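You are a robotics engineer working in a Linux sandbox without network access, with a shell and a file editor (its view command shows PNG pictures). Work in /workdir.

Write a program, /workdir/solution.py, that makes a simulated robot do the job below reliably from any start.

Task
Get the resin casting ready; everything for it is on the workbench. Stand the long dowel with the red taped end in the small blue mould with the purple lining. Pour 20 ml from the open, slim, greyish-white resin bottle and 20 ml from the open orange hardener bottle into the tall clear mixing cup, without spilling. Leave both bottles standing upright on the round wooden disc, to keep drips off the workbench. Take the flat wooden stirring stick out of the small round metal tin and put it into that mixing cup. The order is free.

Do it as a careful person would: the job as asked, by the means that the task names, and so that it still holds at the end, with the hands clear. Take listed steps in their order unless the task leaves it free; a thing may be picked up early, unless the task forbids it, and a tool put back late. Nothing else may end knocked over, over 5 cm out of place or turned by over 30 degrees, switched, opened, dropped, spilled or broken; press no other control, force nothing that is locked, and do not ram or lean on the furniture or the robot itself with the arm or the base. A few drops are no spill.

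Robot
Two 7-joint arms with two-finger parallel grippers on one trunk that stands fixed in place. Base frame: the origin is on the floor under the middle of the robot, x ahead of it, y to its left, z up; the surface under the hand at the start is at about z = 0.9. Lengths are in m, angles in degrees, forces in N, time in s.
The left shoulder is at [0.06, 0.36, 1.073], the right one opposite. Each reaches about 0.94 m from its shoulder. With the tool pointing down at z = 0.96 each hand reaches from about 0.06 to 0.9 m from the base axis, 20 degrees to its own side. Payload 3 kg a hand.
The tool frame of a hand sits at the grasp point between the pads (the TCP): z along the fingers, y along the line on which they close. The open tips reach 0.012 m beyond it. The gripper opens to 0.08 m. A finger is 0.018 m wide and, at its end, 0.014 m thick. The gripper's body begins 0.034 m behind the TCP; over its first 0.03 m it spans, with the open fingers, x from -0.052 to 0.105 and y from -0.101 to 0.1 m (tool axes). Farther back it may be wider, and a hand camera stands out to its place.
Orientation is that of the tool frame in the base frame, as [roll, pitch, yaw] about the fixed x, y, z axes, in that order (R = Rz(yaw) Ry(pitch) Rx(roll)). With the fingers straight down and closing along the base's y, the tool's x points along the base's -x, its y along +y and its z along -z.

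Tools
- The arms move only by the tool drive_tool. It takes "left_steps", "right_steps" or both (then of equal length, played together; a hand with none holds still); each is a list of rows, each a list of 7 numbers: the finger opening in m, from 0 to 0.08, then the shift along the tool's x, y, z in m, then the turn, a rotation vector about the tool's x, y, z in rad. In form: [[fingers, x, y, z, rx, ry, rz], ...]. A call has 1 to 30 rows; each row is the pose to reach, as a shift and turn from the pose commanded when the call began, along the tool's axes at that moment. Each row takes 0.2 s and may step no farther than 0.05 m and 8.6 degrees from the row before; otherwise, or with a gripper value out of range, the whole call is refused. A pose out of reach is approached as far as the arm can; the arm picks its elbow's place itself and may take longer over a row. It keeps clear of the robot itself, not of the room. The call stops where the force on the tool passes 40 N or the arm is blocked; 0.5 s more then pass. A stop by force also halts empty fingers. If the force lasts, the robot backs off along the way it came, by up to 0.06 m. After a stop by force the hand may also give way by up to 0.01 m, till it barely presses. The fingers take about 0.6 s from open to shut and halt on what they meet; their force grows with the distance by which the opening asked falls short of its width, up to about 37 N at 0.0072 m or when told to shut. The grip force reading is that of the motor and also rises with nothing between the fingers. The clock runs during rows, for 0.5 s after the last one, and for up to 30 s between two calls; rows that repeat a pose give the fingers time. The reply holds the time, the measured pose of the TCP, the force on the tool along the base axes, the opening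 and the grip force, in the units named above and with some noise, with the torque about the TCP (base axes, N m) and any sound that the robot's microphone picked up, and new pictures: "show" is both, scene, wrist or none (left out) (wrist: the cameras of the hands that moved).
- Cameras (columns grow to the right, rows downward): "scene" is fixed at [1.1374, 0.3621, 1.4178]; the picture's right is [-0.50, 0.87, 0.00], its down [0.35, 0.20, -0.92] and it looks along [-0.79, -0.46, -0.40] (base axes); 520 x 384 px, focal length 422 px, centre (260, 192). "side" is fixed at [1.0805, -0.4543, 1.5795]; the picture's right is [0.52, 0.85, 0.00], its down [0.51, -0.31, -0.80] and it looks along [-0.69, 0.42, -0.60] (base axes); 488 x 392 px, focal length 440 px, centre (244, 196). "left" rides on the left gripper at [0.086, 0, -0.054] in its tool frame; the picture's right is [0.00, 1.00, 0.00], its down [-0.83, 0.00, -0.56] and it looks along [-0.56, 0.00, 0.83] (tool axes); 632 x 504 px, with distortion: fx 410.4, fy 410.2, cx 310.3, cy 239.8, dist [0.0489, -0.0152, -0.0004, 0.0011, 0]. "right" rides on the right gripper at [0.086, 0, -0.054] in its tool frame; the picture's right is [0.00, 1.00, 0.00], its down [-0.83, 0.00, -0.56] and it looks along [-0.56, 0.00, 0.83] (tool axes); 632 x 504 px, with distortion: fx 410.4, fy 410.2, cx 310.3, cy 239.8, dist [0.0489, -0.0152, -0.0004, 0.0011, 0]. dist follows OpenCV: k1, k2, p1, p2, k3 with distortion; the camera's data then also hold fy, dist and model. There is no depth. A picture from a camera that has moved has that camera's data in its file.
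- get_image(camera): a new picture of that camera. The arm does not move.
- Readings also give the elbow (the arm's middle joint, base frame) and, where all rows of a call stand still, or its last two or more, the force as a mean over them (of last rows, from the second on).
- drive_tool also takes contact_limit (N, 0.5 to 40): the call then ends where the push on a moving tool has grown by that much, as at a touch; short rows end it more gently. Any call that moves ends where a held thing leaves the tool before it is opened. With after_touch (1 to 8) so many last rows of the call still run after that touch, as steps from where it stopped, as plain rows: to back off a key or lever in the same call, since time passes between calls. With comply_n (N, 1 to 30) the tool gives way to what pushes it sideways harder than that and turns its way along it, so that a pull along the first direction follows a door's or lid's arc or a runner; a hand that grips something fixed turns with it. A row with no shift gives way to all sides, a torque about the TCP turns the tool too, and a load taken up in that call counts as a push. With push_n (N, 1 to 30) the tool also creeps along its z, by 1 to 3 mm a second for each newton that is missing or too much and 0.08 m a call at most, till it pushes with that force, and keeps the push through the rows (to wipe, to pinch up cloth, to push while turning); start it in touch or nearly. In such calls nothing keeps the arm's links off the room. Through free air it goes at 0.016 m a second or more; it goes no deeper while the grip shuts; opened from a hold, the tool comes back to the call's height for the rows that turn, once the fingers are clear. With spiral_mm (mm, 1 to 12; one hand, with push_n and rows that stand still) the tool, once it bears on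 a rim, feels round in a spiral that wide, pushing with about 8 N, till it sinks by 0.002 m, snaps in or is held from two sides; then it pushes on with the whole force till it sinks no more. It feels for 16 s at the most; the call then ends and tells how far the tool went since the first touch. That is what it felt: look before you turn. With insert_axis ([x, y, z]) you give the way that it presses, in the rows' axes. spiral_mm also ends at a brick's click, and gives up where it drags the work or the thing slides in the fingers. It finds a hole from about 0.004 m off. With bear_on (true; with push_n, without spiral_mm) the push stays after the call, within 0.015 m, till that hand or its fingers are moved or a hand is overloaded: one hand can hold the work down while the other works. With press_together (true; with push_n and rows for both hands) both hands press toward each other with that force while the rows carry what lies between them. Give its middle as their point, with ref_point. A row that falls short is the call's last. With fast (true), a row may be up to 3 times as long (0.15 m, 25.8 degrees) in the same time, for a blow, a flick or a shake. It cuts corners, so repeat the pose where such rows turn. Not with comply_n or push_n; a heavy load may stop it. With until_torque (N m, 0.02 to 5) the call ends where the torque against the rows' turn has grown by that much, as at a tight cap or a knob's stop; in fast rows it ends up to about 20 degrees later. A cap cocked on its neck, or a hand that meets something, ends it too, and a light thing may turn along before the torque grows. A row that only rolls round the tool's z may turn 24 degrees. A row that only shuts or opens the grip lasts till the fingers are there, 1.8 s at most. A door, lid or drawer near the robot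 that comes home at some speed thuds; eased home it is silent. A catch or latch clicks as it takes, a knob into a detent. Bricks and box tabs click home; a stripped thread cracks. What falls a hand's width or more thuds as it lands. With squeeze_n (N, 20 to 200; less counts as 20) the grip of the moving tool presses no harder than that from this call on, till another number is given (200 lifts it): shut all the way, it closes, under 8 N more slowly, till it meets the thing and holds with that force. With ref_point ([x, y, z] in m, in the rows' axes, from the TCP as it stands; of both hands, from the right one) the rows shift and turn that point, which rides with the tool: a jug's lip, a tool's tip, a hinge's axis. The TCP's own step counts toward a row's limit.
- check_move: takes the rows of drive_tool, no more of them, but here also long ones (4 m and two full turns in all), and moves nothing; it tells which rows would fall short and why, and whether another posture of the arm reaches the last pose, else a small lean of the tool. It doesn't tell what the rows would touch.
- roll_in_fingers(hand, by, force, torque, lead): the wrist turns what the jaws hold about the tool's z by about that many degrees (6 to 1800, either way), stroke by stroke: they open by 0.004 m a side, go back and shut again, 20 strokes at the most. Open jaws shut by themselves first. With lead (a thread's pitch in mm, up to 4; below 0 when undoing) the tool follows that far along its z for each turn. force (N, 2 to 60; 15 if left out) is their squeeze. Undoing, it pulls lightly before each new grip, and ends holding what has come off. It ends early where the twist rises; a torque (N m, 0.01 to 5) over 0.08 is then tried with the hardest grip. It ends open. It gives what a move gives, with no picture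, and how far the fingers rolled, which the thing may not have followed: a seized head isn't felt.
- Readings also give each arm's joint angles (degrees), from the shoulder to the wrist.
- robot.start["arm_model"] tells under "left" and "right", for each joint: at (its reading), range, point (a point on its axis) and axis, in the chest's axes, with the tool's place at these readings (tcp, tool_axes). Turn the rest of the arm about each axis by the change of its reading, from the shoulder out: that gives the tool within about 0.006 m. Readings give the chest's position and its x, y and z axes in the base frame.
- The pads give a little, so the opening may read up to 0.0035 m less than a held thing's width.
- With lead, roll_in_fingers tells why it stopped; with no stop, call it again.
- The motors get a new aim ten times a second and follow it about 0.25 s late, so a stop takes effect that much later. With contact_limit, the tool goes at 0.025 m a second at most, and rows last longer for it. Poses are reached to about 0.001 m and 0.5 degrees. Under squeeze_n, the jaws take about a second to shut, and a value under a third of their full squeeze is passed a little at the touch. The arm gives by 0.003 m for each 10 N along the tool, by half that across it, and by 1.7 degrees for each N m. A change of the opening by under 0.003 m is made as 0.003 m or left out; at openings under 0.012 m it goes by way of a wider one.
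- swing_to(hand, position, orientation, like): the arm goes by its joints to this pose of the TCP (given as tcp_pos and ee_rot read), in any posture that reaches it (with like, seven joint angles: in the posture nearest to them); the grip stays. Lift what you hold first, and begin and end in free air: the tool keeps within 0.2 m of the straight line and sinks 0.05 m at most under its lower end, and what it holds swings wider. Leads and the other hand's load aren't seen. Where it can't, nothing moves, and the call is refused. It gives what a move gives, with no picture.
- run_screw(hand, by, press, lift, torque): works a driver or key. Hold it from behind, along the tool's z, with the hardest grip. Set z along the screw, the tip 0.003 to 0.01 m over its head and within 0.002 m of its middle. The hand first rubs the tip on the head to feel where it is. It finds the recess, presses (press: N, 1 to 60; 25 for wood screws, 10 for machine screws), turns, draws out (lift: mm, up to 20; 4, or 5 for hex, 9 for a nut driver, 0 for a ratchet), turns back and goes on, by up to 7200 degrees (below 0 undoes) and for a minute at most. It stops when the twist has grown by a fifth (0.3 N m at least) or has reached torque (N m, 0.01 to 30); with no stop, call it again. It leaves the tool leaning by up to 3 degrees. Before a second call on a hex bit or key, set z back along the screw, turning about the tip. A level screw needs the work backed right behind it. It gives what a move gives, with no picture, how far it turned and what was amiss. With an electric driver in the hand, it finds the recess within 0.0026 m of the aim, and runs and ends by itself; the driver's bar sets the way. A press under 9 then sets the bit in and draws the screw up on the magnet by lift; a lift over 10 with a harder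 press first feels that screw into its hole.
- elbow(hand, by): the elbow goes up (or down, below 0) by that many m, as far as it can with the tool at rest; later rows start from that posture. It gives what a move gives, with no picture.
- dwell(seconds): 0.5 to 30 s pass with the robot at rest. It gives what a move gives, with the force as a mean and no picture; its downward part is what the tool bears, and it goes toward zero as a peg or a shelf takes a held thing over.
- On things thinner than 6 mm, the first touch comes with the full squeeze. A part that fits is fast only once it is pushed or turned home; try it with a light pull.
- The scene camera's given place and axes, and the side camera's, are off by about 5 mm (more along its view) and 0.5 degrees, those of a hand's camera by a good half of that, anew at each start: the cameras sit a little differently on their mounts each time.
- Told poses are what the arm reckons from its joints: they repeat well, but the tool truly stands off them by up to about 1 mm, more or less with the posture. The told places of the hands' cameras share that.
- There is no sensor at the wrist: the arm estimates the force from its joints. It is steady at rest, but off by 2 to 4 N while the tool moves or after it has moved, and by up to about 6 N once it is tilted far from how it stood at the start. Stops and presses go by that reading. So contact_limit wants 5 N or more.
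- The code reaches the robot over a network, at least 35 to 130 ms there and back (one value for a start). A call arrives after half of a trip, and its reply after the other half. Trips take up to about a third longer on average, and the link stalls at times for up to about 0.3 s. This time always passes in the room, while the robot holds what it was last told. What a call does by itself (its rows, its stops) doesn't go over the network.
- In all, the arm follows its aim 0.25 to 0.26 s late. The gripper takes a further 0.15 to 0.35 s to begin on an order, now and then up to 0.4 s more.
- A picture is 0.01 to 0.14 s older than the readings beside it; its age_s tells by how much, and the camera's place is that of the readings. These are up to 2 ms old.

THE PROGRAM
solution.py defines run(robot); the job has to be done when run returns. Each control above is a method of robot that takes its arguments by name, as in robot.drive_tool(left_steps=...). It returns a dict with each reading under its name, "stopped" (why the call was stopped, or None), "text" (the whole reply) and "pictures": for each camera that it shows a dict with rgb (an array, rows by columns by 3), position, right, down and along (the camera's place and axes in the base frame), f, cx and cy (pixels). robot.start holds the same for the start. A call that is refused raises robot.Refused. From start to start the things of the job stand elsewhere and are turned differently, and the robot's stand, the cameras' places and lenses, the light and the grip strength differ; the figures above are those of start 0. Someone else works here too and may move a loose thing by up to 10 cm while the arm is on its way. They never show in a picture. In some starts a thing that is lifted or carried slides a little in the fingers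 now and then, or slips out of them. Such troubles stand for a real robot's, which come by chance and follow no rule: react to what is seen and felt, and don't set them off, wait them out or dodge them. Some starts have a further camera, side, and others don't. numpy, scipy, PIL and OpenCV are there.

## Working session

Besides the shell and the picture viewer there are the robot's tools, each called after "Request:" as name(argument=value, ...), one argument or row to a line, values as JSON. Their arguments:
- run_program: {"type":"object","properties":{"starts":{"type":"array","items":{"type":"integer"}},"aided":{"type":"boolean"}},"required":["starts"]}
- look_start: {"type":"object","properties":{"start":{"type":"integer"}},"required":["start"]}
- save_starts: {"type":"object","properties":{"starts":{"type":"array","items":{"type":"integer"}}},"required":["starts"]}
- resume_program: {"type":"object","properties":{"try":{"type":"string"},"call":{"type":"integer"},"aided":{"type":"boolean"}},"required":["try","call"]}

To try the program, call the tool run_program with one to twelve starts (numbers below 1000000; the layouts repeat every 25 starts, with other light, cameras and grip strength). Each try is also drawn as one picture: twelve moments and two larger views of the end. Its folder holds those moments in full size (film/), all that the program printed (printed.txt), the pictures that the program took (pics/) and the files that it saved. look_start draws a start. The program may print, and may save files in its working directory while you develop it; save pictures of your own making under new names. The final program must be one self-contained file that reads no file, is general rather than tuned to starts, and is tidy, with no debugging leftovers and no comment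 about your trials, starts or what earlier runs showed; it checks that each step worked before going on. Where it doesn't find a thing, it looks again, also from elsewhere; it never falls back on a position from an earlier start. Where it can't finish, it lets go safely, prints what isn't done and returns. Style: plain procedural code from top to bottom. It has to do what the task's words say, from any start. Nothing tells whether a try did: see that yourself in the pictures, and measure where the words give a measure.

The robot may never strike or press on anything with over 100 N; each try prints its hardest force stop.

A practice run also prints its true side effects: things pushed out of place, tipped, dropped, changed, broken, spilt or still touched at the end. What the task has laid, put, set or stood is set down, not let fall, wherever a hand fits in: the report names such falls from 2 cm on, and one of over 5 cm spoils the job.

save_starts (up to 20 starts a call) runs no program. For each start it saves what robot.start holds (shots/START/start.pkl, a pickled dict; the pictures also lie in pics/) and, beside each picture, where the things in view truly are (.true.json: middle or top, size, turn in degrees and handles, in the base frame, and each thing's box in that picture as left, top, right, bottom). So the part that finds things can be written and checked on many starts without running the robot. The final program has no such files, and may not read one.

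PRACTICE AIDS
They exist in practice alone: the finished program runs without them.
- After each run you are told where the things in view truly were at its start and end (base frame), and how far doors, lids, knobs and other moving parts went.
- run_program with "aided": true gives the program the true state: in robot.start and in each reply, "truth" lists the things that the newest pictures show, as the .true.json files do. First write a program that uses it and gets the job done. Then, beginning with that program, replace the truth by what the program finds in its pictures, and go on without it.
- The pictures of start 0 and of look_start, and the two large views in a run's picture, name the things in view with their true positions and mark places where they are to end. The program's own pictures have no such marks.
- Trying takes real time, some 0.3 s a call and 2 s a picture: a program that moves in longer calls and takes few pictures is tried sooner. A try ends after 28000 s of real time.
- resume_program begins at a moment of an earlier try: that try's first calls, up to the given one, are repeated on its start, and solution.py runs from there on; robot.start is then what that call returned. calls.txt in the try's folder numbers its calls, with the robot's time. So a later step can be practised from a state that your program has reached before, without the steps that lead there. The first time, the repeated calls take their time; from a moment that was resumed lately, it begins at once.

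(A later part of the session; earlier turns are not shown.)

```bash
cd /workdir && cat src/p3* src/p4*
```

```text
# ---------------------------------------------------------------- finding things

def ring_kernel(radius, step, width):
    """Weights along a ring, and the ring's outward direction along rows and columns."""
    n = int((radius + 3 * width) / step) + 1
    rows, cols = np.mgrid[-n:n + 1, -n:n + 1] * step
    r = np.hypot(rows, cols) + 1e-9
    weight = np.exp(-0.5 * ((r - radius) / width) ** 2)
    return [(weight * k / weight.sum()).astype(np.float32) for k in (1, rows / r, cols / r)]


def ring_mean(image, radius, step, width=None):
    return cv2.filter2D(image, -1, ring_kernel(radius, step, width or 0.7 * step)[0], borderType=cv2.BORDER_CONSTANT)


def ring_edge(image, seen, radius, step, contrast):
    """From -1 to 1: how much of a ring round each point is an edge with the higher values outside."""
    image = blur(image, 0.7)
    slopes = np.gradient(image)
    size = np.hypot(*slopes) + contrast
    kernels = ring_kernel(radius, step, 0.7 * step)[1:]
    return sum(cv2.filter2D(s * seen / size, -1, k, borderType=cv2.BORDER_CONSTANT) for s, k in zip(slopes, kernels))


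def cup_evidence(view, pixels, seen, step):
    """The cup's rim is a thin, bluish line."""
    blue = sample(-view['red'] - view['yellow'], pixels)
    line = np.tanh((blur(blue, 0.0007 / step) - blur(blue, 0.002 / step)) / 0.012) * seen
    inner, rim, outer = (ring_mean(line, CUP_RADIUS + d, step) for d in (-0.003, 0, 0.003))
    return rim - np.maximum(inner, outer)


def disc_evidence(view, pixels, seen, step):
    """The disc's top is lighter than its side and its shadow."""
    return -ring_edge(sample(view['light'], pixels), seen, DISC_RADIUS - 0.001, step, 0.02)


def tin_evidence(view, pixels, seen, step):
    """The tin's mouth is dark and colourless."""
    dark = sample(above(view['light'], -0.8, -1.2) * above(view['yellow'], -0.6, -0.45), pixels) * seen
    edge = ring_edge(sample(view['light'], pixels), seen, TIN_RADIUS - 0.001, step, 0.05)
    return np.maximum(edge, 0) * ring_mean(dark, 0.017, step, 0.004)


def mould_evidence(view, pixels, seen, step):
    """The mould's lining is a purple ring round a dark hole."""
    purple = sample(above(view['yellow'], -0.5, -0.7) * above(view['red'], -0.05, 0.1), pixels) * seen
    dark = sample(above(view['light'], -0.6, -1.1), pixels) * seen
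    ring = ring_mean(purple, 0.0205, step, 0.002) - ring_mean(purple, 0.028, step, 0.002)
    return ring * ring_mean(dark, 0.005, step, 0.003)


RINGS = {'cup': (cup_evidence, (CUP_RADIUS, CUP_HEIGHT), 0.001),
         'disc': (disc_evidence, (DISC_RADIUS, DISC_HEIGHT), 0.0015),
         'tin': (tin_evidence, (TIN_RADIUS, TIN_HEIGHT), 0.001),
         'mould': (mould_evidence, (MOULD_RADIUS, MOULD_TOP - 0.002), 0.001)}


def best_place(total, weight, grid, least):
    """The place with the best mean evidence, and that evidence; a place seen less than least times scores lower."""
    score = total / np.maximum(weight, least)
    place = grid[np.unravel_index(np.argmax(score), score.shape)]
    return at_height(place, BENCH).astype(float), float(score.max())


def find_ring(name, views, area, least):
    """The foot of a round thing, found by the ring that its top makes at its own height."""
    evidence, (radius, height), step = RINGS[name]
    grid = level_grid(np.add(area, np.array([-1, 1, -1, 1]) * radius), step, BENCH + height)
    total, weight = np.zeros((2,) + grid.shape[:2])
    for view in views:
        pixels = project(view, grid)
        seen = cv2.erode((sample(view['free'], pixels) > 0.99).astype(np.float32), np.ones((7, 7)))
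        if min(seen.any(0).sum(), seen.any(1).sum()) > 5:
            box = ndimage.find_objects(seen.astype(int))[0]
            total[box] += evidence(view, pixels[box], seen[box], step)
            weight[box] += ring_mean(seen[box], radius, step)
    inner = (slice(int(radius / step), -int(radius / step)),) * 2
    return best_place(total[inner], weight[inner], grid[inner], least)


def bottle_cue(name, view):
    """From 0 to 1 for each pixel: how much it looks like the lower part of that bottle."""
    red, yellow = view['red'], view['yellow']
    if name == 'resin':
        return above(red, -0.11, -0.18) * above(red, -0.45, -0.35) * above(yellow, -0.12, -0.2) * above(yellow, -0.6, -0.45)
    return above(red, 0.1, 0.22) * above(red, 0.95, 0.75) * above(yellow, -0.15, 0.0)


def find_bottle(name, views, area, least, ground):
    """The foot of a slim upright column of the bottle's colour, with other colours beside and before it."""
    grid = level_grid(area, 0.003, ground)
    heights = (0.01, 0.03, 0.05, 0.07, 0.09) if name == 'resin' else (0.008, 0.018, 0.028)
    total, weight = np.zeros((2,) + grid.shape[:2])
    for view in views:
        cue = blur(bottle_cue(name, view), 1.0)
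        front = unit((view['eye'] - grid) * [1, 1, 0] + 1e-6)
        side = np.cross(front, UP)

        def shade(across, forward, levels):
            return np.mean([sample(cue, project(view, grid + across * side + forward * front + h * UP)) for h in levels], 0)

        seen = np.prod([sample(view['free'], project(view, grid + h * UP)) for h in (heights[0], heights[-1])], 0)
        inside = (shade(0.013, 0, heights) + shade(-0.013, 0, heights) + shade(0, 0.014, heights[:1])) / 3
        outside = (shade(0.028, 0, heights[::2]) + shade(-0.028, 0, heights[::2]) + shade(0, 0.03, [0])) / 3
        total += seen * (inside - 1.2 * outside)
        weight += seen
    foot, score = best_place(total, weight, grid, least)
    return fit_bottle(name, views, at_height(foot, ground)), score


def bottle_outline(foot, axis, eye, radius, heights):
    """Points on the outline of a bottle's body as seen from eye, and the outward direction at each.

    foot and axis may hold many poses. The points go up both sides, then along the front of the foot."""
    foot, axis = foot[..., None, :], axis[..., None, :]
    offset = eye - foot
    front = offset - (offset * axis).sum(-1, keepdims=True) * axis
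    graze = np.arccos(np.minimum(radius / np.linalg.norm(front, axis=-1, keepdims=True), 1))
    front = unit(front)
    side = np.cross(axis, front)
    share = np.r_[np.ones(len(heights)), -np.ones(len(heights)), np.linspace(-0.7, 0.7, 9)][:, None]
    level = np.r_[heights, heights, np.full(9, 0.0012)][:, None]
    on_foot = (np.abs(share) < 1)
    radial = np.cos(share * graze) * front + np.sin(share * graze) * side
    points = foot + level * axis + (radius - 0.0008 * on_foot) * radial
    out = unit(np.cross(np.where(on_foot, np.cross(axis, radial), axis), points - eye))
    return points, out * np.sign((out * (radial - on_foot * axis)).sum(-1, keepdims=True))


def outline_fit(name, view, foot, axis, width):
    """For each point of a bottle's outline: how clear its edge is in the picture, and whether it is in view."""
    if name == 'resin':
        image, radius, heights = -view['red'] - view['yellow'], BOTTLE[1, 0], np.linspace(0.006, 0.07, 12)
    else:
        image, radius, heights = view['red'] + 0.5 * view['yellow'], BOTTLE[1, 0] - 0.0005, np.linspace(0.005, 0.035, 12)
    points, out = bottle_outline(foot, axis, view['eye'], radius, heights)
    out = out * width * np.linalg.norm(points - view['eye'], axis=-1, keepdims=True) / view['K'][0, 0]
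    inner, outer = project(view, points - out), project(view, points + out)
    image = blur(image, 0.5 * width)
    seen = (sample(view['free'], inner) > 0.99) & (sample(view['free'], outer) > 0.99)
    return np.tanh((sample(image, inner) - sample(image, outer)) / 0.25) * seen, seen


def fit_bottle(name, views, foot):
    """Refine a standing bottle's place by its outline."""
    for reach, width in ((0.008, 3.0), (0.002, 1.5)):
        feet = level_grid(around(foot, reach), reach / 6, foot[2]).reshape(-1, 3)
        score = sum(outline_fit(name, view, feet, UP[None], width)[0].mean(-1) for view in views)
        foot = feet[np.argmax(score)].astype(float)
    return foot


def find(name, views, area, ground=BENCH):
    """The foot of one of the round things and how sure that is, from 0 to 1."""
    least = min(2.5, 0.8 * len(views))
    return find_ring(name, views, area, least) if name in RINGS else find_bottle(name, views, area, least, ground)


def strip(view, image, starts, ends, shares, offset):
    """The image along segments and to either side of them by offset, and which of these points are in view."""
    points = starts[:, None] + shares[:, None] * (ends - starts)[:, None]
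    side = offset * unit(np.cross((ends - starts)[:, None], points - view['eye']))
    pixels = [project(view, points + k * side) for k in (0, -1, 1)]
    return *(sample(image, p) for p in pixels), sample(view['free'], pixels[0]) > 0.99


def ridge(view, starts, ends, shares, offset):
    """From 0 to 1 along segments: how much their colour differs, in the same way, from that on both sides."""
    mid, left, right, seen = strip(view, view['log'], starts, ends, shares, offset)
    return np.tanh(np.sqrt(np.maximum(((mid - left) * (mid - right)).sum(-1), 0)) / 0.3) * seen, seen


def tape_cue(view):
    return above(view['red'], 0.3, 0.7) * above(view['yellow'], 0.0, -0.15)


def dowel_fit(views, tips, ends, least=1.5):
    """For segments from the taped tip to the bare end: how well the tape with its ends, and the bare wood, show along them."""
    taped = TAPE_LENGTH / DOWEL_LENGTH
    near = np.array([0.004, 0.009, 0.014])
    tape, tape_seen, wood, wood_seen = np.zeros((4, len(tips)))
    for view in views:
        red = tape_cue(view)
        mid, left, right, seen = strip(view, red, tips, ends, np.linspace(0.01, taped - 0.01, 10), 0.008)
        inner, outer = (strip(view, red, tips, ends, np.r_[sign * near, taped - sign * near], 0.008) for sign in (1, -1))
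        seen = np.c_[seen, inner[3] & outer[3]]
        tape += (np.c_[mid - np.maximum(left, right), inner[0] - outer[0]] * seen).mean(-1)
        tape_seen += seen.mean(-1)
        shaft, seen = ridge(view, tips, ends, np.linspace(taped + 0.02, 0.99, 24), 0.0055)
        wood += shaft.mean(-1)
        wood_seen += seen.mean(-1)
    return tape / np.maximum(tape_seen, least), wood / np.maximum(wood_seen, least)


def find_dowel(views):
    """The taped tip and the bare end of the dowel where it lies, and how sure that is."""
    grid = level_grid(WORK_AREA, 0.002, BENCH + DOWEL_RADIUS)
    reds, seens = zip(*[(sample(tape_cue(v), p), sample(v['free'], p)) for v in views for p in [project(v, grid)]])
    labels, count = ndimage.label(np.sum(np.multiply(reds, seens), 0) > 0.3 * np.maximum(np.sum(seens, 0), 1))
    best = (None, None, 0.0)
    for label in range(1, count + 1):
        blob = grid[labels == label]
        if not 25 < len(blob) < 300:
            continue
        ways = np.array([heading(a) for a in np.arange(0, 360, 0.5)])
        tips = blob.mean(0) - 0.5 * TAPE_LENGTH * ways
        k = np.argmax(np.sum(dowel_fit(views, tips, tips + DOWEL_LENGTH * ways), 0))
        tip, way = tips[k], ways[k]
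        for reach in (0.006, 0.002):
            ahead, near, far = variants([0] * 3, [reach] * 3, [9] * 3).T[..., None]
            side = np.cross(UP, way)
            tips, ways = tip + ahead * way + near * side, unit(DOWEL_LENGTH * way + (far - near) * side)
            tape, wood = dowel_fit(views, tips, tips + DOWEL_LENGTH * ways)
            k = np.argmax(tape + wood)
            tip, way = tips[k], ways[k]
        if min(tape[k], wood[k]) > best[2]:
            best = (tip, tip + DOWEL_LENGTH * way, min(tape[k], wood[k]))
    return best


def stick_fit(views, feet, ways, facing):
    """For sticks with a flat face toward facing: how clear the edges are of the half that is away from the foot."""
    across = unit(np.cross(ways, facing))[:, None]
    line = feet[:, None] + np.linspace(0.06, STICK_LENGTH - 0.006, 10)[:, None] * ways[:, None]
    tip = (feet + STICK_LENGTH * ways)[:, None]
    edges = np.concatenate([line + 0.5 * STICK_WIDTH * across, line - 0.5 * STICK_WIDTH * across, tip, tip], 1)
    out = np.concatenate([across.repeat(10, 1), -across.repeat(10, 1), ways[:, None].repeat(2, 1)], 1)
    total, weight = np.zeros((2, len(feet)))
    for view in views:
        inner, outer = project(view, edges - 0.0015 * out), project(view, edges + 0.0015 * out)
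        wood = above(sample(view['light'], inner), -1.1, -0.8) * above(sample(view['yellow'], inner), -0.3, -0.2)
        step = np.linalg.norm(sample(view['log'], inner) - sample(view['log'], outer), axis=-1)
        seen = (sample(view['free'], inner) > 0.99) & (sample(view['free'], outer) > 0.99)
        total += (np.tanh(step / 0.25) * wood * seen).mean(-1)
        weight += seen.mean(-1)
    return total / np.maximum(weight, min(1.5, 0.8 * len(views)))


def find_stick(views, tin):
    """The foot and direction of the stick that leans on the tin's rim, and how sure that is."""
    best = np.array([180.0, 0.0, 68.0, TIN_RADIUS - 0.005])
    for spans, counts in (((180, 30, 18, 0), (91, 7, 10, 1)), ((4, 10, 6, 0.003), (9, 9, 9, 5))):
        tries = variants(best, spans, counts)
        on_rim, skew, slope = np.radians(np.minimum(tries[:, :3], [720, 90, 89])).T
        rests = tin + np.stack([np.cos(on_rim), np.sin(on_rim), 0 * slope], -1) * tries[:, 3:] + TIN_HEIGHT * UP
        ways = np.stack([np.cos(on_rim + skew) * np.cos(slope), np.sin(on_rim + skew) * np.cos(slope), np.sin(slope)], -1)
        feet = rests - ways * (TIN_HEIGHT - 0.003) / ways[:, 2:]
        score = stick_fit(views, feet, ways, UP) * (apart(feet, tin) < TIN_RADIUS)
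        k = np.argmax(score)
        best = tries[k]
    return feet[k], ways[k], float(score[k])


def find_standing_dowel(views, mould):
    """The tip and the upper end of the dowel where it leans in the mould, and how sure that is."""
    best = np.array([180.0, 30.0, 0.0, 0.0])
    for spans, counts in (((180, 20, 0, 0), (241, 21, 1, 1)), ((4, 4, 0.006, 0.006), (9, 9, 5, 5))):
        tries = variants(best, spans, counts)
        azimuth, lean = np.radians(tries[:, :2]).T
        ways = np.stack([np.cos(azimuth) * np.sin(lean), np.sin(azimuth) * np.sin(lean), np.cos(lean)], -1)
        tips = mould + np.c_[tries[:, 2:], np.full(len(tries), 0.033)] - 0.018 * ways
        score = dowel_fit(views, tips, tips + DOWEL_LENGTH * ways)[1]
        k = np.argmax(score)
        best = tries[k]
    return tips[k], tips[k] + DOWEL_LENGTH * ways[k], float(score[k])


def ground_cues(view):
    """Masks of the pixels that show the bench top's wood, and of those that show it or blue paper on it."""
    red, yellow, light = view['red'], view['yellow'], view['light']
    wood = (np.abs(red - 0.01) < 0.14) & (np.abs(yellow - 0.06) < 0.24) & (light > -0.9)
    glare = (np.abs(red) < 0.12) & (yellow > -0.24) & (yellow < 0) & (light > 0.1)
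    paper = (np.abs(red + 0.52) < 0.1) & (np.abs(yellow + 0.47) < 0.1) & (light > -0.4)
    return [cv2.morphologyEx(mask.astype(np.float32), cv2.MORPH_OPEN, np.ones((7, 7))) * view['free']
            for mask in (wood | glare, wood | glare | paper)]


def find_clutter(views):
    """Points that fill what stands on the bench: a place is empty where some view looks through it onto the ground."""
    floor = level_grid(WORK_AREA, CELL, BENCH)
    woods, grounds = zip(*[ground_cues(view) for view in views])
    bare = np.sum([sample(wood, project(view, floor)) for view, wood in zip(views, woods)], 0) > 1.5
    outline = cv2.convexHull(cv2.findNonZero(ndimage.binary_opening(bare, iterations=3).astype(np.uint8)))
    bench = cv2.erode(cv2.fillConvexPoly(np.zeros(bare.shape, np.float32), outline, 1), np.ones((5, 5)))
    points, rising = [], bench > 0
    for height in np.arange(0.02, 0.17, 0.01):
        grid = floor + height * UP
        empty, seen = np.zeros((2,) + bare.shape)
        for view, ground in zip(views, grounds):
            pixels = project(view, grid)
            behind = grid + (grid - view['eye']) * height / (view['eye'][2] - BENCH - height)
            cells = ((behind - floor[0, 0])[..., 1::-1] / CELL).astype(np.float32)
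            empty += sample(ground, pixels)
            seen += sample(view['free'], pixels) * sample(bench, cells)
        filled = rising & (seen > (0.5 if points else 1.5)) & (empty < 0.5)
        points.append(grid[filled])
        rising = ndimage.binary_dilation(filled, iterations=2)
    return np.vstack(points)

# ---------------------------------------------------------------- planning

def box_shell(*spans):
    """Points on the faces of a box, given by its spans along x, y and z."""
    points = np.stack(np.meshgrid(*[np.linspace(a, b, int((b - a) / 0.014) + 2) for a, b in spans]), -1).reshape(-1, 3)
    return points[np.isclose(points[..., None], spans).any((1, 2))]


def column(foot, radius, height):
    """Points on the wall of an upright cylinder."""
    return np.vstack([circle(foot + h * UP, radius, int(700 * radius)) for h in np.arange(height, 0, -0.01)])


def without(points, foot, radius):
    return points[apart(points, foot) > radius]


def fingers(opening):
    """Points on the fingers, in the tool's axes."""
    return np.array([(x, sign * (opening / 2 + y), z) for x in (-0.009, 0.009) for sign in (-1, 1)
                     for z in np.linspace(-0.03, 0.012, 6) for y in (0, 0.017 - 0.25 * z)])


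# The gripper's body, its plug, the camera with its stalk, and the wrist, in the tool's axes.
PALM = box_shell((-0.028, 0.028), (-0.101, 0.101), (-0.11, -0.035))
HAND = np.vstack([PALM,
                  box_shell((-0.055, -0.028), (-0.02, 0.02), (-0.085, -0.042)),
                  box_shell((0.072, 0.115), (-0.022, 0.022), (-0.095, -0.048)),
                  box_shell((0.028, 0.072), (-0.015, 0.015), (-0.11, -0.075)),
                  circle([0, 0, -0.11], 0.088, 36), circle([0, 0, -0.15], 0.088, 36),
                  *[circle([0, 0, z], 0.05, 18) for z in np.arange(-0.29, -0.16, 0.03)]])
LINK_RADIUS = 0.055


def arm_model(start, hand):
    """An arm's joints as twists in the base frame, with its tool's pose at the joint angles 'at'."""
    told = start['arm_model'][hand]
    chest = frame(start['chest position'], np.array(start['chest axes']).T)
    points, axes = carried(chest, told['point']), unit(told['axis']) @ chest[:3, :3].T
    twists = np.zeros((7, 4, 4))
    twists[:, :3, :3], twists[:, :3, 3] = np.cross(np.eye(3), axes[:, None]), np.cross(points, axes)
    tool = chest @ frame(told['tcp'], Rotation.from_matrix(np.array(told['tool_axes']).T).as_matrix())
    return SimpleNamespace(at=np.radians(told['at']), limits=np.radians(told['range']).T, twists=twists, tool=tool,
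                           points=np.c_[points, np.ones(7)], axes=np.c_[axes, np.zeros(7)])


def forward(arm, joints):
    """The tool's pose, and a point and the axis of each joint."""
    angle = (joints - arm.at)[:, None, None]
    links = np.eye(4) + np.sin(angle) * arm.twists + (1 - np.cos(angle)) * arm.twists @ arm.twists
    for i in range(1, 7):
        links[i] = links[i - 1] @ links[i]
    return links[6] @ arm.tool, *(np.einsum('nij,nj->ni', links[:, :3], v) for v in (arm.points, arm.axes))


def inverse(arm, pose, joints):
    """Joint angles near the given ones that bring the tool to a pose, or None."""
    low, high = arm.limits
    for _ in range(40):
        tool, points, axes = forward(arm, joints)
        error = np.concatenate([pose[:3, 3] - tool[:3, 3], 0.3 * cv2.Rodrigues(pose[:3, :3] @ tool[:3, :3].T)[0][:, 0]])
        if np.abs(error).max() < 0.001:
            return joints
        jacobian = np.hstack([np.cross(axes, tool[:3, 3] - points), 0.3 * axes]).T
        freedom = np.clip(np.minimum(joints - low, high - joints) / 0.5, 0.02, 1)
        step = freedom * (jacobian.T @ np.linalg.solve((jacobian * freedom) @ jacobian.T + 1e-4 * np.eye(6), error))
        joints = np.clip(joints + step * min(1, 0.4 / np.abs(step).max()), low + 0.03, high - 0.03)
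    return None


def postures(arm, pose):
    """Some sets of joint angles, all with the elbow raised, that bring the tool to a pose."""
    seeds = [np.radians([-0.8 * swivel, 0, swivel, 110, 0, 80, arm.limits[:, 6].mean() * 180 / np.pi + roll])
             for swivel in (-45, 0, 45) for roll in (-70, 70)]
    found = []
    for joints in (inverse(arm, pose, seed) for seed in seeds):
        if joints is not None and all(np.abs(joints - other).max() > 0.3 for other in found):
            found.append(joints)
    return found


def forearm(arm, joints):
    """The centres of balls that fill an arm from its elbow to its wrist."""
    _, points, axes = forward(arm, joints)
    return [share * points[3] + (1 - share) * points[4] + across * axes[5]
            for share in (0, 0.2, 0.4, 0.7, 1) for across in (-0.075, 0, 0.075)]


def arm_surface(arm, joints):
    """Points on the outside of a whole arm."""
    tool, points, axes = forward(arm, joints)
    centres = [*forearm(arm, joints), *np.linspace(points[1] - 0.2 * UP, points[1], 5), *np.linspace(points[1], points[3], 7),
               points[1] - 0.075 * axes[1], points[1] + 0.075 * axes[1]]
    ball = LINK_RADIUS * unit(box_shell(*[(-0.025, 0.025)] * 3))
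    return np.vstack([carried(tool, HAND), *[centre + ball for centre in centres]])


def hand_room(poses, obstacles, load):
    """The least distance of the hand from the obstacles and the bench top; its load may come nearer to them."""
    points = np.array([carried(pose, np.vstack([HAND, load])) for pose in poses])
    distance = obstacles.query(points, distance_upper_bound=0.04)[0]
    distance[:, len(HAND):] = 3 * distance[:, len(HAND):] - 0.012
    return min(distance.min(), points[:, :len(HAND), 2].min() - BENCH - 0.005, 0.04)


def rehearse(arm, joints, poses, obstacles):
    """How far, at the least, the joints stay from their limits and the links from the obstacles along these poses."""
    slack, centres = 180.0, []
    for pose in poses:
        joints = inverse(arm, pose, joints)
        if joints is None:
            return 0.0, 0.0
        unstretched = joints[3] - np.radians(30)
        slack = min(slack, np.degrees(min(unstretched, *(joints - arm.limits[0]), *(arm.limits[1] - joints))))
        centres.append(forearm(arm, joints))
    centres = np.vstack(centres)
    nearest = obstacles.query(centres, distance_upper_bound=0.1)[0].min()
    return slack, min(nearest, centres[:, 2].min() - BENCH, centres[:, 0].min() - BACK) - LINK_RADIUS


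def ranked(arm, paths, obstacles, joints, load):
    """The paths that the arm can follow without touching anything, best first, as (merit, key, posture at the start).

    paths maps keys to lists of poses. Without joints, the arm may take any posture at a path's start."""
    found = []
    for key, path in paths.items():
        if hand_room(path, obstacles, load) < 0.006:
            continue
        poses = in_steps(path, 0.03, 12)
        room = hand_room(poses, obstacles, load)
        if room < 0.006:
            continue
        for start in postures(arm, path[0]) if joints is None else [joints]:
            slack, link_room = rehearse(arm, start, poses, obstacles)
            if slack > 4 and link_room > 0.006:
                found.append((1 / (20 / slack + 0.03 / min(room, link_room)), key, start))
    return sorted(found, key=lambda entry: -entry[0])
```

```bash
cd /workdir && cat src/p5*
```

```text
# ---------------------------------------------------------------- moving and looking

class Trouble(Exception):
    """A step did not work out."""


def tool_pose(job, hand):
    return frame(job.now[hand + '_tcp_pos'], Rotation.from_euler('xyz', job.now[hand + '_ee_rot'], degrees=True).as_matrix())


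def joint_angles(job, hand):
    return np.radians(job.now[hand + '_joint angles'])


def finger_gap(job, hand):
    return job.now[hand + '_gripper_width']


def holds(job, hand):
    """Whether the fingers are shut on something."""
    return job.opening[hand] == 0 and finger_gap(job, hand) > 0.0006


def play(job, hand, poses, **options):
    """Drive through poses, one for each row; tells why the arm stopped early, or None."""
    for first in range(0, len(poses), 30):
        to_tool = np.linalg.inv(tool_pose(job, hand))
        steps = [to_tool @ pose for pose in poses[first:first + 30]]
        rows = [[job.opening[hand], *step[:3, 3].tolist(), *rotvec(step[:3, :3]).tolist()] for step in steps]
        job.now = job.robot.drive_tool(**{hand + '_steps': rows}, **options)
        if job.now['stopped']:
            return job.now['stopped']
        distance, angle = gap(tool_pose(job, hand), poses[first + len(rows) - 1])
        if distance > 0.006 or angle > 2.5:
            #DEV
            note(job, 'short', hand, job.now[hand + '_joint angles'], job.now[hand + '_wrist_force'], job.now['text'][:200].replace('\n', ' '))
            #END
            return f'it fell short by {distance:.3f} m and {angle:.0f} degrees'
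    return None


def move(job, hand, *path, pace=0.04, swing=7, **options):
    """Go through the poses of a path in straight lines; pace and swing are the most that a row shifts and turns."""
    poses = in_steps([tool_pose(job, hand), *path], pace, swing)
    stopped = play(job, hand, poses + poses[-1:], **options)
    if stopped:
        raise Trouble(f'the {hand} arm stopped: {stopped}')


def set_fingers(job, hand, opening):
    job.opening[hand] = opening
    play(job, hand, [tool_pose(job, hand)] * 3)


def swing_to(job, hand, pose, joints):
    """Go by the joints to a pose high above the bench."""
    try:
        job.now = job.robot.swing_to(hand=hand, position=pose[:3, 3].tolist(), like=np.degrees(joints).tolist(),
                                     orientation=Rotation.from_matrix(pose[:3, :3]).as_euler('xyz', degrees=True).tolist())
    except job.robot.Refused as refusal:
        raise Trouble(f'the {hand} arm did not swing: {refusal}') from refusal
    if job.now['stopped']:
        raise Trouble(f"the {hand} arm stopped: {job.now['stopped']}")


def touch(job, hand, pose):
    """Creep toward a pose until the tool meets something; tells whether it did."""
    for _ in range(5):
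        before = tool_pose(job, hand)
        stopped = play(job, hand, in_steps([before, pose], 0.0015, 1), contact_limit=6)
        #DEV
        note(job, 'touch', hand, bool(stopped), tool_pose(job, hand)[:3, 3].round(4), 'short', round(gap(tool_pose(job, hand), pose)[0], 4))
        #END
        if not stopped or gap(before, tool_pose(job, hand))[0] < 0.001:
            break
    return bool(stopped)


def side(hand):
    return 1 if hand == 'left' else -1


def other(hand):
    return 'right' if hand == 'left' else 'left'


def hovering(job, hand, pose, z):
    """A pose moved to height z and drawn into the arm's easy reach."""
    shoulder = at_height(job.arm[hand].points[0], z)
    offset = at_height(pose[:3, 3], z) - shoulder
    return frame(shoulder + unit(offset) * np.clip(np.linalg.norm(offset), 0.33, 0.62), pose[:3, :3])


def park(job, hand):
    """Bring an empty hand to its resting place, high up at its own side."""
    rest, pose = frame([0.38, 0.55 * side(hand), 1.33], aim(0, 90)), tool_pose(job, hand)
    if pose[2, 3] < SURVEY_HEIGHT - 0.02:
        path = [pose, raised(pose, max(pose[2, 3], HOVER - 0.06)), hovering(job, hand, pose, SURVEY_HEIGHT)]
        play(job, hand, in_steps(path, 0.04, 7))
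    if gap(pose, rest)[0] > 0.01:
        try:
            swing_to(job, hand, rest, np.radians([-15, -35, -15, 118, -10, 92, -28]))
        except Trouble:
            move(job, hand, rest)


def picture(job, hand):
    """A hand camera's picture, taken once the arm has come to rest."""
    job.now = job.robot.dwell(seconds=0.5)
    return job.robot.get_image(camera=hand)['pictures'][hand]


def look(job, hand):
    view = make_view(picture(job, hand), finger_gap(job, hand), job.mount[hand])
    tint(view, job.bench[hand])
    return view


def survey_half(job, hand, shift):
    """Picture a hand's half of the bench from all round; the first survey also calibrates its camera."""
    job.opening[hand] = 0.08
    views = []
    for x, y, azimuth, pitch in SURVEY:
        pose = frame(shift + [x, y * side(hand), SURVEY_HEIGHT], aim(azimuth * side(hand), pitch))
        move(job, hand, pose, pace=0.045, swing=8)
        views.append(make_view(picture(job, hand), 0.08, np.zeros(6)))
    park(job, hand)
    if hand not in job.mount:
        job.mount[hand] = calibrate(views)
    for view in views:
        view['eye'], view['axes'] = mounted(view, job.mount[hand])
    job.bench[hand] = bench_colour(views)
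    for view in views:
        tint(view, job.bench[hand])
    return views


def survey(job):
    """Picture the whole bench and map what stands on it; after each setback the viewpoints differ."""
    shift = 0.025 * heading(130 * job.setbacks) * (job.setbacks > 0)
    #DEV
    dev_tag(job, 'survey')
    #END
    for hand in HANDS:
        park(job, hand)
    job.views = []
    for hand in HANDS:
        job.views += survey_half(job, hand, shift)
    job.clutter = find_clutter(job.views)
    job.found, job.rods = {}, {}


def locate(job, name):
    """The foot of one of the round things in the latest survey."""
    if name not in job.found:
        for area in [around(job.seen[name], 0.03), WORK_AREA] if name in job.seen else [WORK_AREA]:
            foot, score = find(name, job.views, area)
            #DEV
            note(job, 'locate', name, foot.round(4), round(score, 2), dev_error(job, name, foot))
            #END
            if score > SURE[name] and (area == WORK_AREA or apart(foot, job.seen[name]) < 0.005):
                break
        else:
            raise Trouble(f'the {name} is not to be found')
        job.found[name] = job.seen[name] = foot
    return job.found[name]


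def relocate(job, name, foot):
    """Note that one of the round things has been moved since the survey."""
    job.clutter = without(job.clutter, job.found[name], RINGS[name][1][0] + 0.02)
    job.found[name] = job.seen[name] = foot


def obstacles_round(job, *names):
    """What stands on the bench, with the tin and these further holders as their bare walls."""
    points = np.vstack([job.clutter, *job.rods.values()])
    for name in ('tin', *names):
        radius, height = RINGS[name][1]
        points = np.vstack([without(points, locate(job, name), radius + 0.02), column(locate(job, name), radius, height)])
    return points


def options(job, hand, paths, obstacles, load, joints=None):
    """The paths that are clear of the obstacles and of the other arm, best first."""
    others = arm_surface(job.arm[other(hand)], joint_angles(job, other(hand)))
    return ranked(job.arm[hand], paths, cKDTree(np.vstack([obstacles, others])), joints, load)


def best_untried(job, found, what):
    """The key and the posture of the best of some options, those tried before counting less."""
    #DEV
    note(job, 'choose', what, len(found), [(round(float(m), 2), k) for m, k, q in sorted(found, key=lambda o: -o[0] / 3 ** job.tried[what, o[1]])[:1]])
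    #END
    if not found:
        raise Trouble(f'there is no clear way to {what}')
    _, key, joints = max(found, key=lambda option: option[0] / 3 ** job.tried[what, option[1]])
    job.tried[what, key] += 1
    return key, joints


def choose(job, hand, paths, obstacles, load, what):
    """The key of the best path that starts from the arm's present posture."""
    return best_untried(job, options(job, hand, paths, obstacles, load, joint_angles(job, hand)), what)[0]


def lookouts(hand, place, facing=None):
    """Ways down to poses from which a hand's camera sees a place, looking along facing if that is given."""
    paths = {}
    for azimuth in range(0, 181, 15):
        way = heading(-azimuth * side(hand))
        for pitch, distance in ((65, 0.33), (80, 0.33), (66, 0.41)) if facing is None or abs(way @ facing) > 0.6 else ():
            axes = aim(bearing(way), pitch)
            pose = frame(at_height(place - distance * way, BENCH + 0.27) - axes @ CAMERA, axes)
            paths[azimuth, pitch] = [raised(pose, SURVEY_HEIGHT), pose]
    return paths


def watch(job, hand, name, place, facing=None):
    """Have a free hand find a thing near a place, from up to three lookouts; returns its foot and the view."""
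    paths = lookouts(hand, place, facing)
    for _ in range(3):
        key, joints = best_untried(job, options(job, hand, paths, obstacles_round(job, 'cup'), NOTHING), f'look at the {name}')
        high, pose = paths[key]
        paths = {further: path for further, path in paths.items() if abs(further[0] - key[0]) > 20}
        job.opening[hand] = 0.08
        swing_to(job, hand, high, joints)
        move(job, hand, pose)
        view = look(job, hand)
        park(job, hand)
        foot, score = find(name, [view], around(place, 0.12))
        #DEV
        note(job, 'watch', name, foot.round(4), round(score, 2), dev_error(job, name, foot))
        #END
        if score > SURE[name]:
            return foot, view
    raise Trouble(f'the {name} is no longer near its place')


def put_back(job, hand, lift):
    """Set a held thing down where it was taken from; lift is the path on which it was raised."""
    way = unit(lift[1][:3, 3] - lift[0][:3, 3])
    move(job, hand, *lift[:0:-1], shifted(lift[0], 0.025 * way), pace=0.02)
    touch(job, hand, shifted(lift[0], -0.003 * way))


def let_go(job):
    """Open the fingers a little and take both hands out of the way."""
    for hand in HANDS:
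        set_fingers(job, hand, min(0.08, max(job.opening[hand], finger_gap(job, hand) + 0.02)))
    for hand in sorted(HANDS, key=lambda hand: -tool_pose(job, hand)[2, 3]):
        park(job, hand)
```

```bash
cd /workdir && cat src/p6*
```

```text
# ---------------------------------------------------------------- the bottles

# The tool's pose in a bottle's axes: from behind and above, with the camera underneath, facing the bottle.
BOTTLE_GRIP = frame([-0.001, 0, 0.089], aim(0, 55))
CARRY = BENCH + 0.165
BORE = 0.02
DOSE = 20e-6 / (np.pi * BORE ** 2)
LEVELS = np.arange(0.02, 0.082, 0.0002)

# A bottle tilted by 82 degrees keeps about this level, and each further degree takes so much off it.
KEPT, KEPT_PER_DEGREE = 0.0605, 0.00335


def standing(foot, azimuth):
    return frame(foot, turn(UP, azimuth))


def backed_off(pose):
    """A pose that holds a standing bottle, drawn back till the fingers are clear of it."""
    return shifted(pose, 0.025 * UP - 0.055 * unit(pose[:3, 2] * [1, 1, 0]))


def grab_paths(foot):
    paths = {}
    for azimuth in range(-60, 196, 15):
        grasp = standing(foot, azimuth) @ BOTTLE_GRIP
        far = shifted(grasp, 0.1 * UP - 0.11 * heading(azimuth))
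        paths[azimuth] = [raised(far, HOVER), far, backed_off(grasp), grasp, shifted(grasp, (CARRY - foot[2]) * UP)]
    return paths


def pouring(cup, way, tilt):
    """A bottle's pose at some tilt, with its lip over the cup and its body just clear of the rim.

    way gives the azimuth toward which it tilts and how far it is spun about its own axis."""
    azimuth, spin = way
    sin, cos = np.sin(np.radians(tilt)), np.cos(np.radians(tilt))
    neck, length = BOTTLE[-1]
    bulge = BOTTLE[1, 0] - neck
    to_rim = min(length, (CUP_RADIUS - 0.008 + bulge * cos) / max(sin, 0.01))
    lip = cup - 0.008 * heading(azimuth) + (CUP_HEIGHT + 0.021 + bulge * sin + to_rim * max(cos, 0)) * UP
    axes = turn(UP, azimuth) @ turn([0, 1, 0], tilt)
    return frame(lip - axes @ [neck, 0, length], axes @ turn(UP, spin))


def pour_paths(start, grip, cup):
    paths = {}
    for way in [(azimuth, spin) for azimuth in range(30, 161, 10) for spin in (-35, -20, 0, 25)]:
        poses = [pouring(cup, way, tilt) @ grip for tilt in (0, 15, 30, 60, 98)]
        paths[way] = [start, raised(poses[0], start[2, 3]), *poses]
    return paths


def place_paths(start, grip, disc, alone):
    """Ways to stand a bottle on the disc; the first one goes to the far side, to leave room for the second."""
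    paths = {}
    for azimuth in range(0, 196, 15):
        for aside in [0] if alone else range(0, 360, 45):
            down = standing(disc + DISC_HEIGHT * UP + 0.048 * heading(azimuth + aside), azimuth) @ grip
            paths[azimuth, aside] = [start, raised(down, start[2, 3]), down, backed_off(down), raised(backed_off(down), HOVER)]
    return paths


def wall_points(radius, angles, heights):
    """Points of a bottle's wall in its own axes; the angles count from the side that faces the camera."""
    angle, height = np.meshgrid(np.radians(angles), heights)
    return np.stack([-radius * np.cos(angle), radius * np.sin(angle), height], -1)


def print_azimuth(views, foot):
    """The azimuth toward which one of the two printed panels of a standing bottle faces; the other is opposite."""
    wall = wall_points(BOTTLE[1, 0], np.arange(0, 360, 5), np.arange(0.036, 0.086, 0.002))
    out, total = unit(wall[0] * [1, 1, 0]), 0
    for view in views:
        pixels, blue = project(view, foot + wall), view['log'][..., 2]
        seen = (out @ unit((view['eye'] - foot) * [1, 1, 0]) > 0.55) & (sample(view['free'], pixels).min(0) > 0.99)
        if seen.sum() > 4:
            rough = np.median(sample(blur(np.abs(blue - blur(blue, 2)), 1), pixels), 0)[seen]
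            total += (rough - rough.mean()) @ (out[seen] @ [1, 1j, 0]) ** 2
    return np.degrees(np.angle(total)) / 2


def unprinted(name, view):
    """A mask of the pixels that show neither the print of that bottle's label nor a glint."""
    blue = view['log'][..., 2]
    if name == 'resin':
        marked = cv2.morphologyEx(blue, cv2.MORPH_BLACKHAT, np.ones((15, 15))) > 0.15
        marked |= cv2.morphologyEx(blue, cv2.MORPH_TOPHAT, np.ones((1, 41))) > 0.3
    else:
        marked = cv2.morphologyEx(blue, cv2.MORPH_TOPHAT, np.ones((13, 13))) > 0.22
    return 1 - cv2.dilate(marked.astype(np.float32), np.ones((3, 3)))


def rise(view, image, mask, angles, depth):
    """For each level, from -1 to 1: how the image rises across it, along an arc of the liquid's edge."""
    pixels = project(view, wall_points(BORE, angles, LEVELS))
    seen = (sample(mask, pixels) > 0.99).astype(float)
    offsets = np.arange(-60, 61) * (LEVELS[1] - LEVELS[0])
    means, shares = [], []
    for sign in (1, -1):
        band = np.exp(-0.5 * (offsets / depth) ** 2) * (sign * offsets > 0)
        shares.append(ndimage.correlate1d(seen, band / band.sum(), axis=0))
        means.append(ndimage.correlate1d(seen * sample(image, pixels), band / band.sum(), axis=0) / (shares[-1] + 1e-6))
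    weight = above(np.minimum(*shares), 0.3, 1)
    return (np.tanh(means[0] - means[1]) * weight).sum(1) / (weight.sum(1) + 5)


def level_evidence(name, view):
    """For each level, how much the near and the far edge of the liquid's surface show there."""
    red, yellow, light, mask = view['red'], view['yellow'], view['light'], unprinted(name, view)
    near, far = np.linspace(-72, 72, 90), np.linspace(100, 260, 90)
    if name == 'resin':
        edges = [((red - yellow) / 0.03, near, 0.0008), ((light + 2 * red) / 0.06, far, 0.0008)]
    else:
        edges = [((-red - 0.5 * yellow) / 0.13, near, 0.0008), ((yellow - 0.3 * red) / 0.13, far, 0.0008), (-red / 0.5, near, 0.004)]
    return ndimage.gaussian_filter1d(sum(rise(view, image, mask, angles, depth) for image, angles, depth in edges), 2)


def slide_between(before, view, level):
    """The pose that a held bottle has slid to between two views given in its axes, or None if it has stayed.

    The bottle's print and outline are followed from one view to the other; a roll about its axis is left out."""
    heights = np.arange(-0.002, 0.1, 0.0008)
    angles = np.degrees(np.arcsin(np.linspace(-0.97, 0.97, 43)))
    wall = wall_points(BOTTLE[1, 0], angles, heights[np.abs(heights - level + 0.005) > 0.01]).reshape(-1, 3)
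    patterns, layers = [sample(layer, project(before, wall)) for layer in edge_layers(before)], edge_layers(view)
    pivot, usual = BOTTLE_GRIP[2, 3] * UP, np.array([0.003, 0.001, 0.004, 6, 3, 1])

    def shown(layer, changes, points=wall):
        return sample(layer, project(view, [carried(pose, points) for pose in slides(pivot, changes)]))

    tries = variants(np.zeros(6), (0.004, 0, 0.018, 10, 12, 0), (3, 1, 25, 5, 7, 1))
    rough = likeness(shown(layers[0], tries, wall[::5]), patterns[0][::5]) - 0.03 * np.linalg.norm(tries / usual, axis=1)
    fits = [np.zeros(6)]
    for x in [np.zeros(6), *[tries[np.argmax(rough + (tries[:, 3] == roll))] for roll in np.unique(tries[:, 3])]]:
        for layer, pattern in 2 * [(layers[0], patterns[0])] + 3 * [(layers[1], patterns[1])] + 4 * [(layers[2], patterns[2])]:
            found = shown(layer, np.vstack([x, x + 0.05 * np.diag(usual), x - 0.05 * np.diag(usual)])) / pattern.std()
            slopes, error = (found[1:7] - found[7:]) / 0.1, found[0] - pattern / pattern.std()
            weighted = slopes / (1 + 2 * error ** 2)
            x = x - usual * np.linalg.solve(weighted @ slopes.T + 70 * np.eye(6), weighted @ error + 70 * x / usual)
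        fits.append(x)
    match = likeness(shown(layers[2], np.array(fits)), patterns[2])
    best = fits[np.argmax(match)] * [1, 1, 1, 0, 1, 1]
    #DEV
    note(None, 'match', (fits[np.argmax(match)] * [1000, 1000, 1000, 1, 1, 1]).round(1).tolist(), match[0].round(2), match.max().round(2))
    #END
    return slides(pivot, best[None])[0] if match.max() > match[0] + 0.08 else None


def bottle_pose(job, hold):
    return tool_pose(job, 'right') @ np.linalg.inv(hold.grip)


def bottle_load(hold):
    """Points on a held bottle and on the fingers, in the tool's axes."""
    return np.vstack([carried(np.linalg.inv(hold.grip), column(np.zeros(3), BOTTLE[1, 0], BOTTLE[-1, 1])), fingers(0.08)])


def upright(job, hold):
    """The tool's pose that holds the bottle upright at carrying height, where it is."""
    pose = bottle_pose(job, hold)
    return standing(at_height(pose[:3, 3], CARRY), bearing(pose[:3, 1]) - 90) @ hold.grip


def look_at_held(job, hold):
    """A new view, the same in the held bottle's axes, and the pose that the bottle has slid to, if it has."""
    if not holds(job, 'right'):
        raise Trouble(f'the {hold.name} bottle is not in the hand')
    view = look(job, 'right')
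    close = {**view, 'eye': hold.view['eye'], 'axes': hold.view['axes']}
    return view, close, slide_between(hold.view, close, hold.level)


def check_hold(job, hold):
    """Look at the upright held bottle and note any slide; returns whether it slid, and the view of what lies round it."""
    view, close, moved = look_at_held(job, hold)
    if moved is not None:
        back = np.linalg.inv(moved)
        hold.grip, close['eye'], close['axes'] = back @ hold.grip, carried(back, close['eye']), back[:3, :3] @ close['axes']
    #DEV
    note(job, 'hold', None if moved is None else (moved[:3, 3] * 1000).round(1), 'error', dev_held(job, hold.name, bottle_pose(job, hold)))
    #END
    hold.view = close
    hide(view, carried(bottle_pose(job, hold), column(-0.003 * UP, 0.023, 0.1)))
    return moved is not None, view


def read_level(hold, goal):
    """The level in the held bottle, or None where it doesn't show clearly; a goal narrows down where it may be."""
    low, high = (2.2 * DOSE, 1) if goal is None else (goal - 0.5 * DOSE, goal + 1.2 * DOSE)
    evidence = level_evidence(hold.name, hold.view) * (LEVELS > low) * (LEVELS < high)
    level = LEVELS[np.argmax(evidence)]
    rival = evidence[np.abs(LEVELS - level) > 0.0025].max()
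    #DEV
    note(None, 'level', round(level * 1000, 1), 'score', round(evidence.max(), 2), 'rival', round(rival, 2))
    #END
    return level if evidence.max() > max(0.4, 1.6 * rival) else None


def take_bottle(job, name, foot):
    """Grip a standing bottle, with its print turned aside if that can be; returns the hold and the path of the lift."""
    paths, printed = grab_paths(foot), print_azimuth(job.views, foot)
    found = [(merit * (1.15 - above(abs(heading(azimuth) @ heading(printed)), 0.35, 0.95)), azimuth, joints)
             for merit, azimuth, joints in options(job, 'right', paths, obstacles_round(job, 'cup'), fingers(0.08))]
    azimuth, joints = best_untried(job, found, f'take the {name}')
    #DEV
    note(job, 'print', round(printed), 'grab', azimuth, 'off', round(abs((azimuth - printed + 90) % 180 - 90)))
    #END
    hover, far, near, grasp, lifted = paths[azimuth]
    swing_to(job, 'right', hover, joints)
    for pose, leeway in ((far, 0.02), (near, 0.011)):
        move(job, 'right', pose)
        #DEV
        dev_tag(job, name + ' near')
        #END
        seen, score = find(name, [look(job, 'right')], around(foot, 0.03), foot[2])
        #DEV
        note(job, 'near', name, round(score, 2), ((seen - foot) * 1000).round(1), dev_error(job, name, seen))
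        #END
        if score < 0.35 or abs((seen - foot) @ heading(azimuth)) > leeway or abs((seen - foot) @ heading(azimuth + 90)) > 0.008:
            raise Trouble(f'the {name} bottle is no longer where it was')
    move(job, 'right', grasp, pace=0.015)
    set_fingers(job, 'right', 0)
    if not 0.036 < finger_gap(job, 'right') < 0.044:
        raise Trouble(f'the fingers did not close round the {name} bottle')
    #DEV
    dev_tag(job, name + ' shut')
    #END
    hold = SimpleNamespace(name=name, grip=BOTTLE_GRIP, doubts=0, view=look(job, 'right'))
    back = np.linalg.inv(bottle_pose(job, hold))
    hold.view['eye'], hold.view['axes'] = carried(back, hold.view['eye']), back[:3, :3] @ hold.view['axes']
    hold.level = LEVELS[np.argmax(level_evidence(name, hold.view))]
    return hold, [grasp, lifted]


def bring_over_cup(job, hold):
    """Hold the bottle upright over the cup, placed for pouring; returns the way of pouring."""
    move(job, 'right', upright(job, hold), pace=0.02)
    paths = pour_paths(tool_pose(job, 'right'), hold.grip, locate(job, 'cup'))
    way = choose(job, 'right', paths, obstacles_round(job, 'cup'), bottle_load(hold), f'pour the {hold.name}')
    move(job, 'right', *paths[way][1:3], pace=0.03)
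    return way


def dip(job, hold, cup, way, tilt):
    """Tilt the bottle over the cup, let it run and right it again; returns the tilt reached, or None if it was stopped.

    Just before it begins to run, the dip is broken off if the bottle seems to have slid in the fingers."""
    def tilt_through(*tilts):
        path = [tool_pose(job, 'right'), *[pouring(cup, way, t) @ hold.grip for t in tilts]]
        return play(job, 'right', in_steps(path, 0.045, 8.3))

    stopped = tilt_through(*np.arange(0, tilt - 10, 7), tilt - 9, tilt - 6, tilt - 4, tilt - 4)
    #DEV
    dev_tag(job, hold.name + ' tilted')
    #END
    if not stopped and hold.doubts < 3 and look_at_held(job, hold)[2] is not None:
        hold.doubts += 1
    elif not stopped:
        stopped = tilt_through(tilt - 2.5, tilt - 1, tilt, tilt)
        job.now = job.robot.dwell(seconds=0.5 if stopped else 4)
    reached = np.degrees(np.arccos(min(bottle_pose(job, hold)[2, 2], 1)))
    #DEV
    note(job, 'dip', round(tilt, 1), round(reached, 1), stopped)
    #END
    move(job, 'right', *[pouring(cup, way, t) @ hold.grip for t in np.linspace(max(reached - 5, 0), 0, 12)], swing=8.3)
    job.now = job.robot.dwell(seconds=1)
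    return None if stopped else reached


def pour(job, hold):
    """Pour the dose into the cup in a few dips, each one aimed by how far the level fell in the one before."""
    kept, gauged, tilt, way, unclear = KEPT, False, None, None, 0
    for _ in range(24):
        if way is None:
            way, kept, gauged, tilt = bring_over_cup(job, hold), min(kept - 0.001, KEPT), False, None
        cup = locate(job, 'cup')
        #DEV
        dev_tag(job, hold.name + ' level')
        #END
        slid, view = check_hold(job, hold)
        seen, score = find('cup', [view], around(cup, 0.03))
        #DEV
        note(job, 'cup', round(score, 2), dev_error(job, 'cup', seen))
        #END
        gone = score < SURE['cup']
        if gone:
            move(job, 'right', shifted(upright(job, hold), 0.08 * UP), pace=0.02)
            seen, _ = watch(job, 'left', 'cup', cup)
        if gone or slid or apart(seen, cup) > 0.006:
            relocate(job, 'cup', seen)
            way, kept = None, kept - 0.002 * slid
            continue
        level = read_level(hold, job.goal.get(hold.name))
        if level is None:
            way, unclear = None, unclear + 1
            if unclear > 2:
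                break
            continue
        if tilt is not None:
            least, gauged = level + KEPT_PER_DEGREE * (tilt - 82), hold.level - level > 0.0005
            kept = least if gauged else max(kept, least + 0.0005)
        hold.level = level
        rest = level - job.goal.setdefault(hold.name, level - DOSE)
        if rest < 0.0008:
            job.poured[hold.name] = 20 * (1 - rest / DOSE)
            return
        fall = 0.8 * rest if gauged else min(0.8 * rest, 0.007)
        wanted = 82 + (kept - level + fall) / KEPT_PER_DEGREE
        if wanted > 98:
            break
        tilt = dip(job, hold, cup, way, wanted)
        if tilt is None:
            way = None
    raise Trouble(f'the {hold.name} could not be measured out')


def stand_on_disc(job, hold, alone):
    """Set the held bottle down on the disc and draw the hand back."""
    for _ in range(4):
        move(job, 'right', upright(job, hold), pace=0.02)
        disc = locate(job, 'disc')
        paths = place_paths(tool_pose(job, 'right'), hold.grip, disc, alone)
        key = choose(job, 'right', paths, obstacles_round(job, 'cup'), bottle_load(hold), f'stand the {hold.name} on the disc')
        _, over, down, back, clear = paths[key]
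        move(job, 'right', over, shifted(down, 0.035 * UP), pace=0.03)
        #DEV
        dev_tag(job, hold.name + ' over disc')
        #END
        slid, view = check_hold(job, hold)
        score = find_ring('disc', [view], around(disc, 0.005), 0.2)[1]
        #DEV
        note(job, 'disc', round(score, 2), dev_error(job, 'disc', disc))
        #END
        if score < 0.25:
            move(job, 'right', shifted(over, 0.08 * UP), pace=0.02)
            seen, _ = watch(job, 'left', 'disc', disc)
            if apart(seen, disc) > 0.015:
                relocate(job, 'disc', seen)
                continue
            move(job, 'right', shifted(down, 0.035 * UP), pace=0.03)
        if not slid and touch(job, 'right', shifted(down, -0.008 * UP)):
            set_fingers(job, 'right', 0.08)
            move(job, 'right', backed_off(tool_pose(job, 'right')), pace=0.015)
            move(job, 'right', clear)
            return
    raise Trouble(f'the {hold.name} bottle found no footing on the disc')


def on_disc(job, name):
    """The foot of a bottle if it stands upright on the disc, else None."""
    disc = locate(job, 'disc')
    foot, score = find(name, job.views, around(disc, DISC_RADIUS), BENCH + DISC_HEIGHT)
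    #DEV
    note(job, 'on disc', name, round(score, 2), round(apart(foot, disc), 3))
    #END
    return foot if score > 0.6 * SURE[name] and apart(foot, disc) < DISC_RADIUS - BOTTLE[1, 0] else None


def bottle_done(job, name):
    return name in job.poured and on_disc(job, name) is not None


def do_bottle(job, name):
    """Pour the dose from a bottle, unless that is done, and stand the bottle on the disc."""
    foot = on_disc(job, name)
    foot = locate(job, name) if foot is None else foot
    job.clutter = without(job.clutter, foot, 0.045)
    alone = all(on_disc(job, neighbour) is None for neighbour in ('resin', 'hardener') if neighbour != name)
    hold, lift = take_bottle(job, name, foot)
    try:
        move(job, 'right', lift[1], pace=0.02)
        try:
            if name not in job.poured:
                pour(job, hold)
        finally:
            if holds(job, 'right'):
                stand_on_disc(job, hold, alone)
    finally:
        if holds(job, 'right'):
            move(job, 'right', upright(job, hold), pace=0.02)
            put_back(job, 'right', [pose @ np.linalg.inv(BOTTLE_GRIP) @ hold.grip for pose in lift])
```

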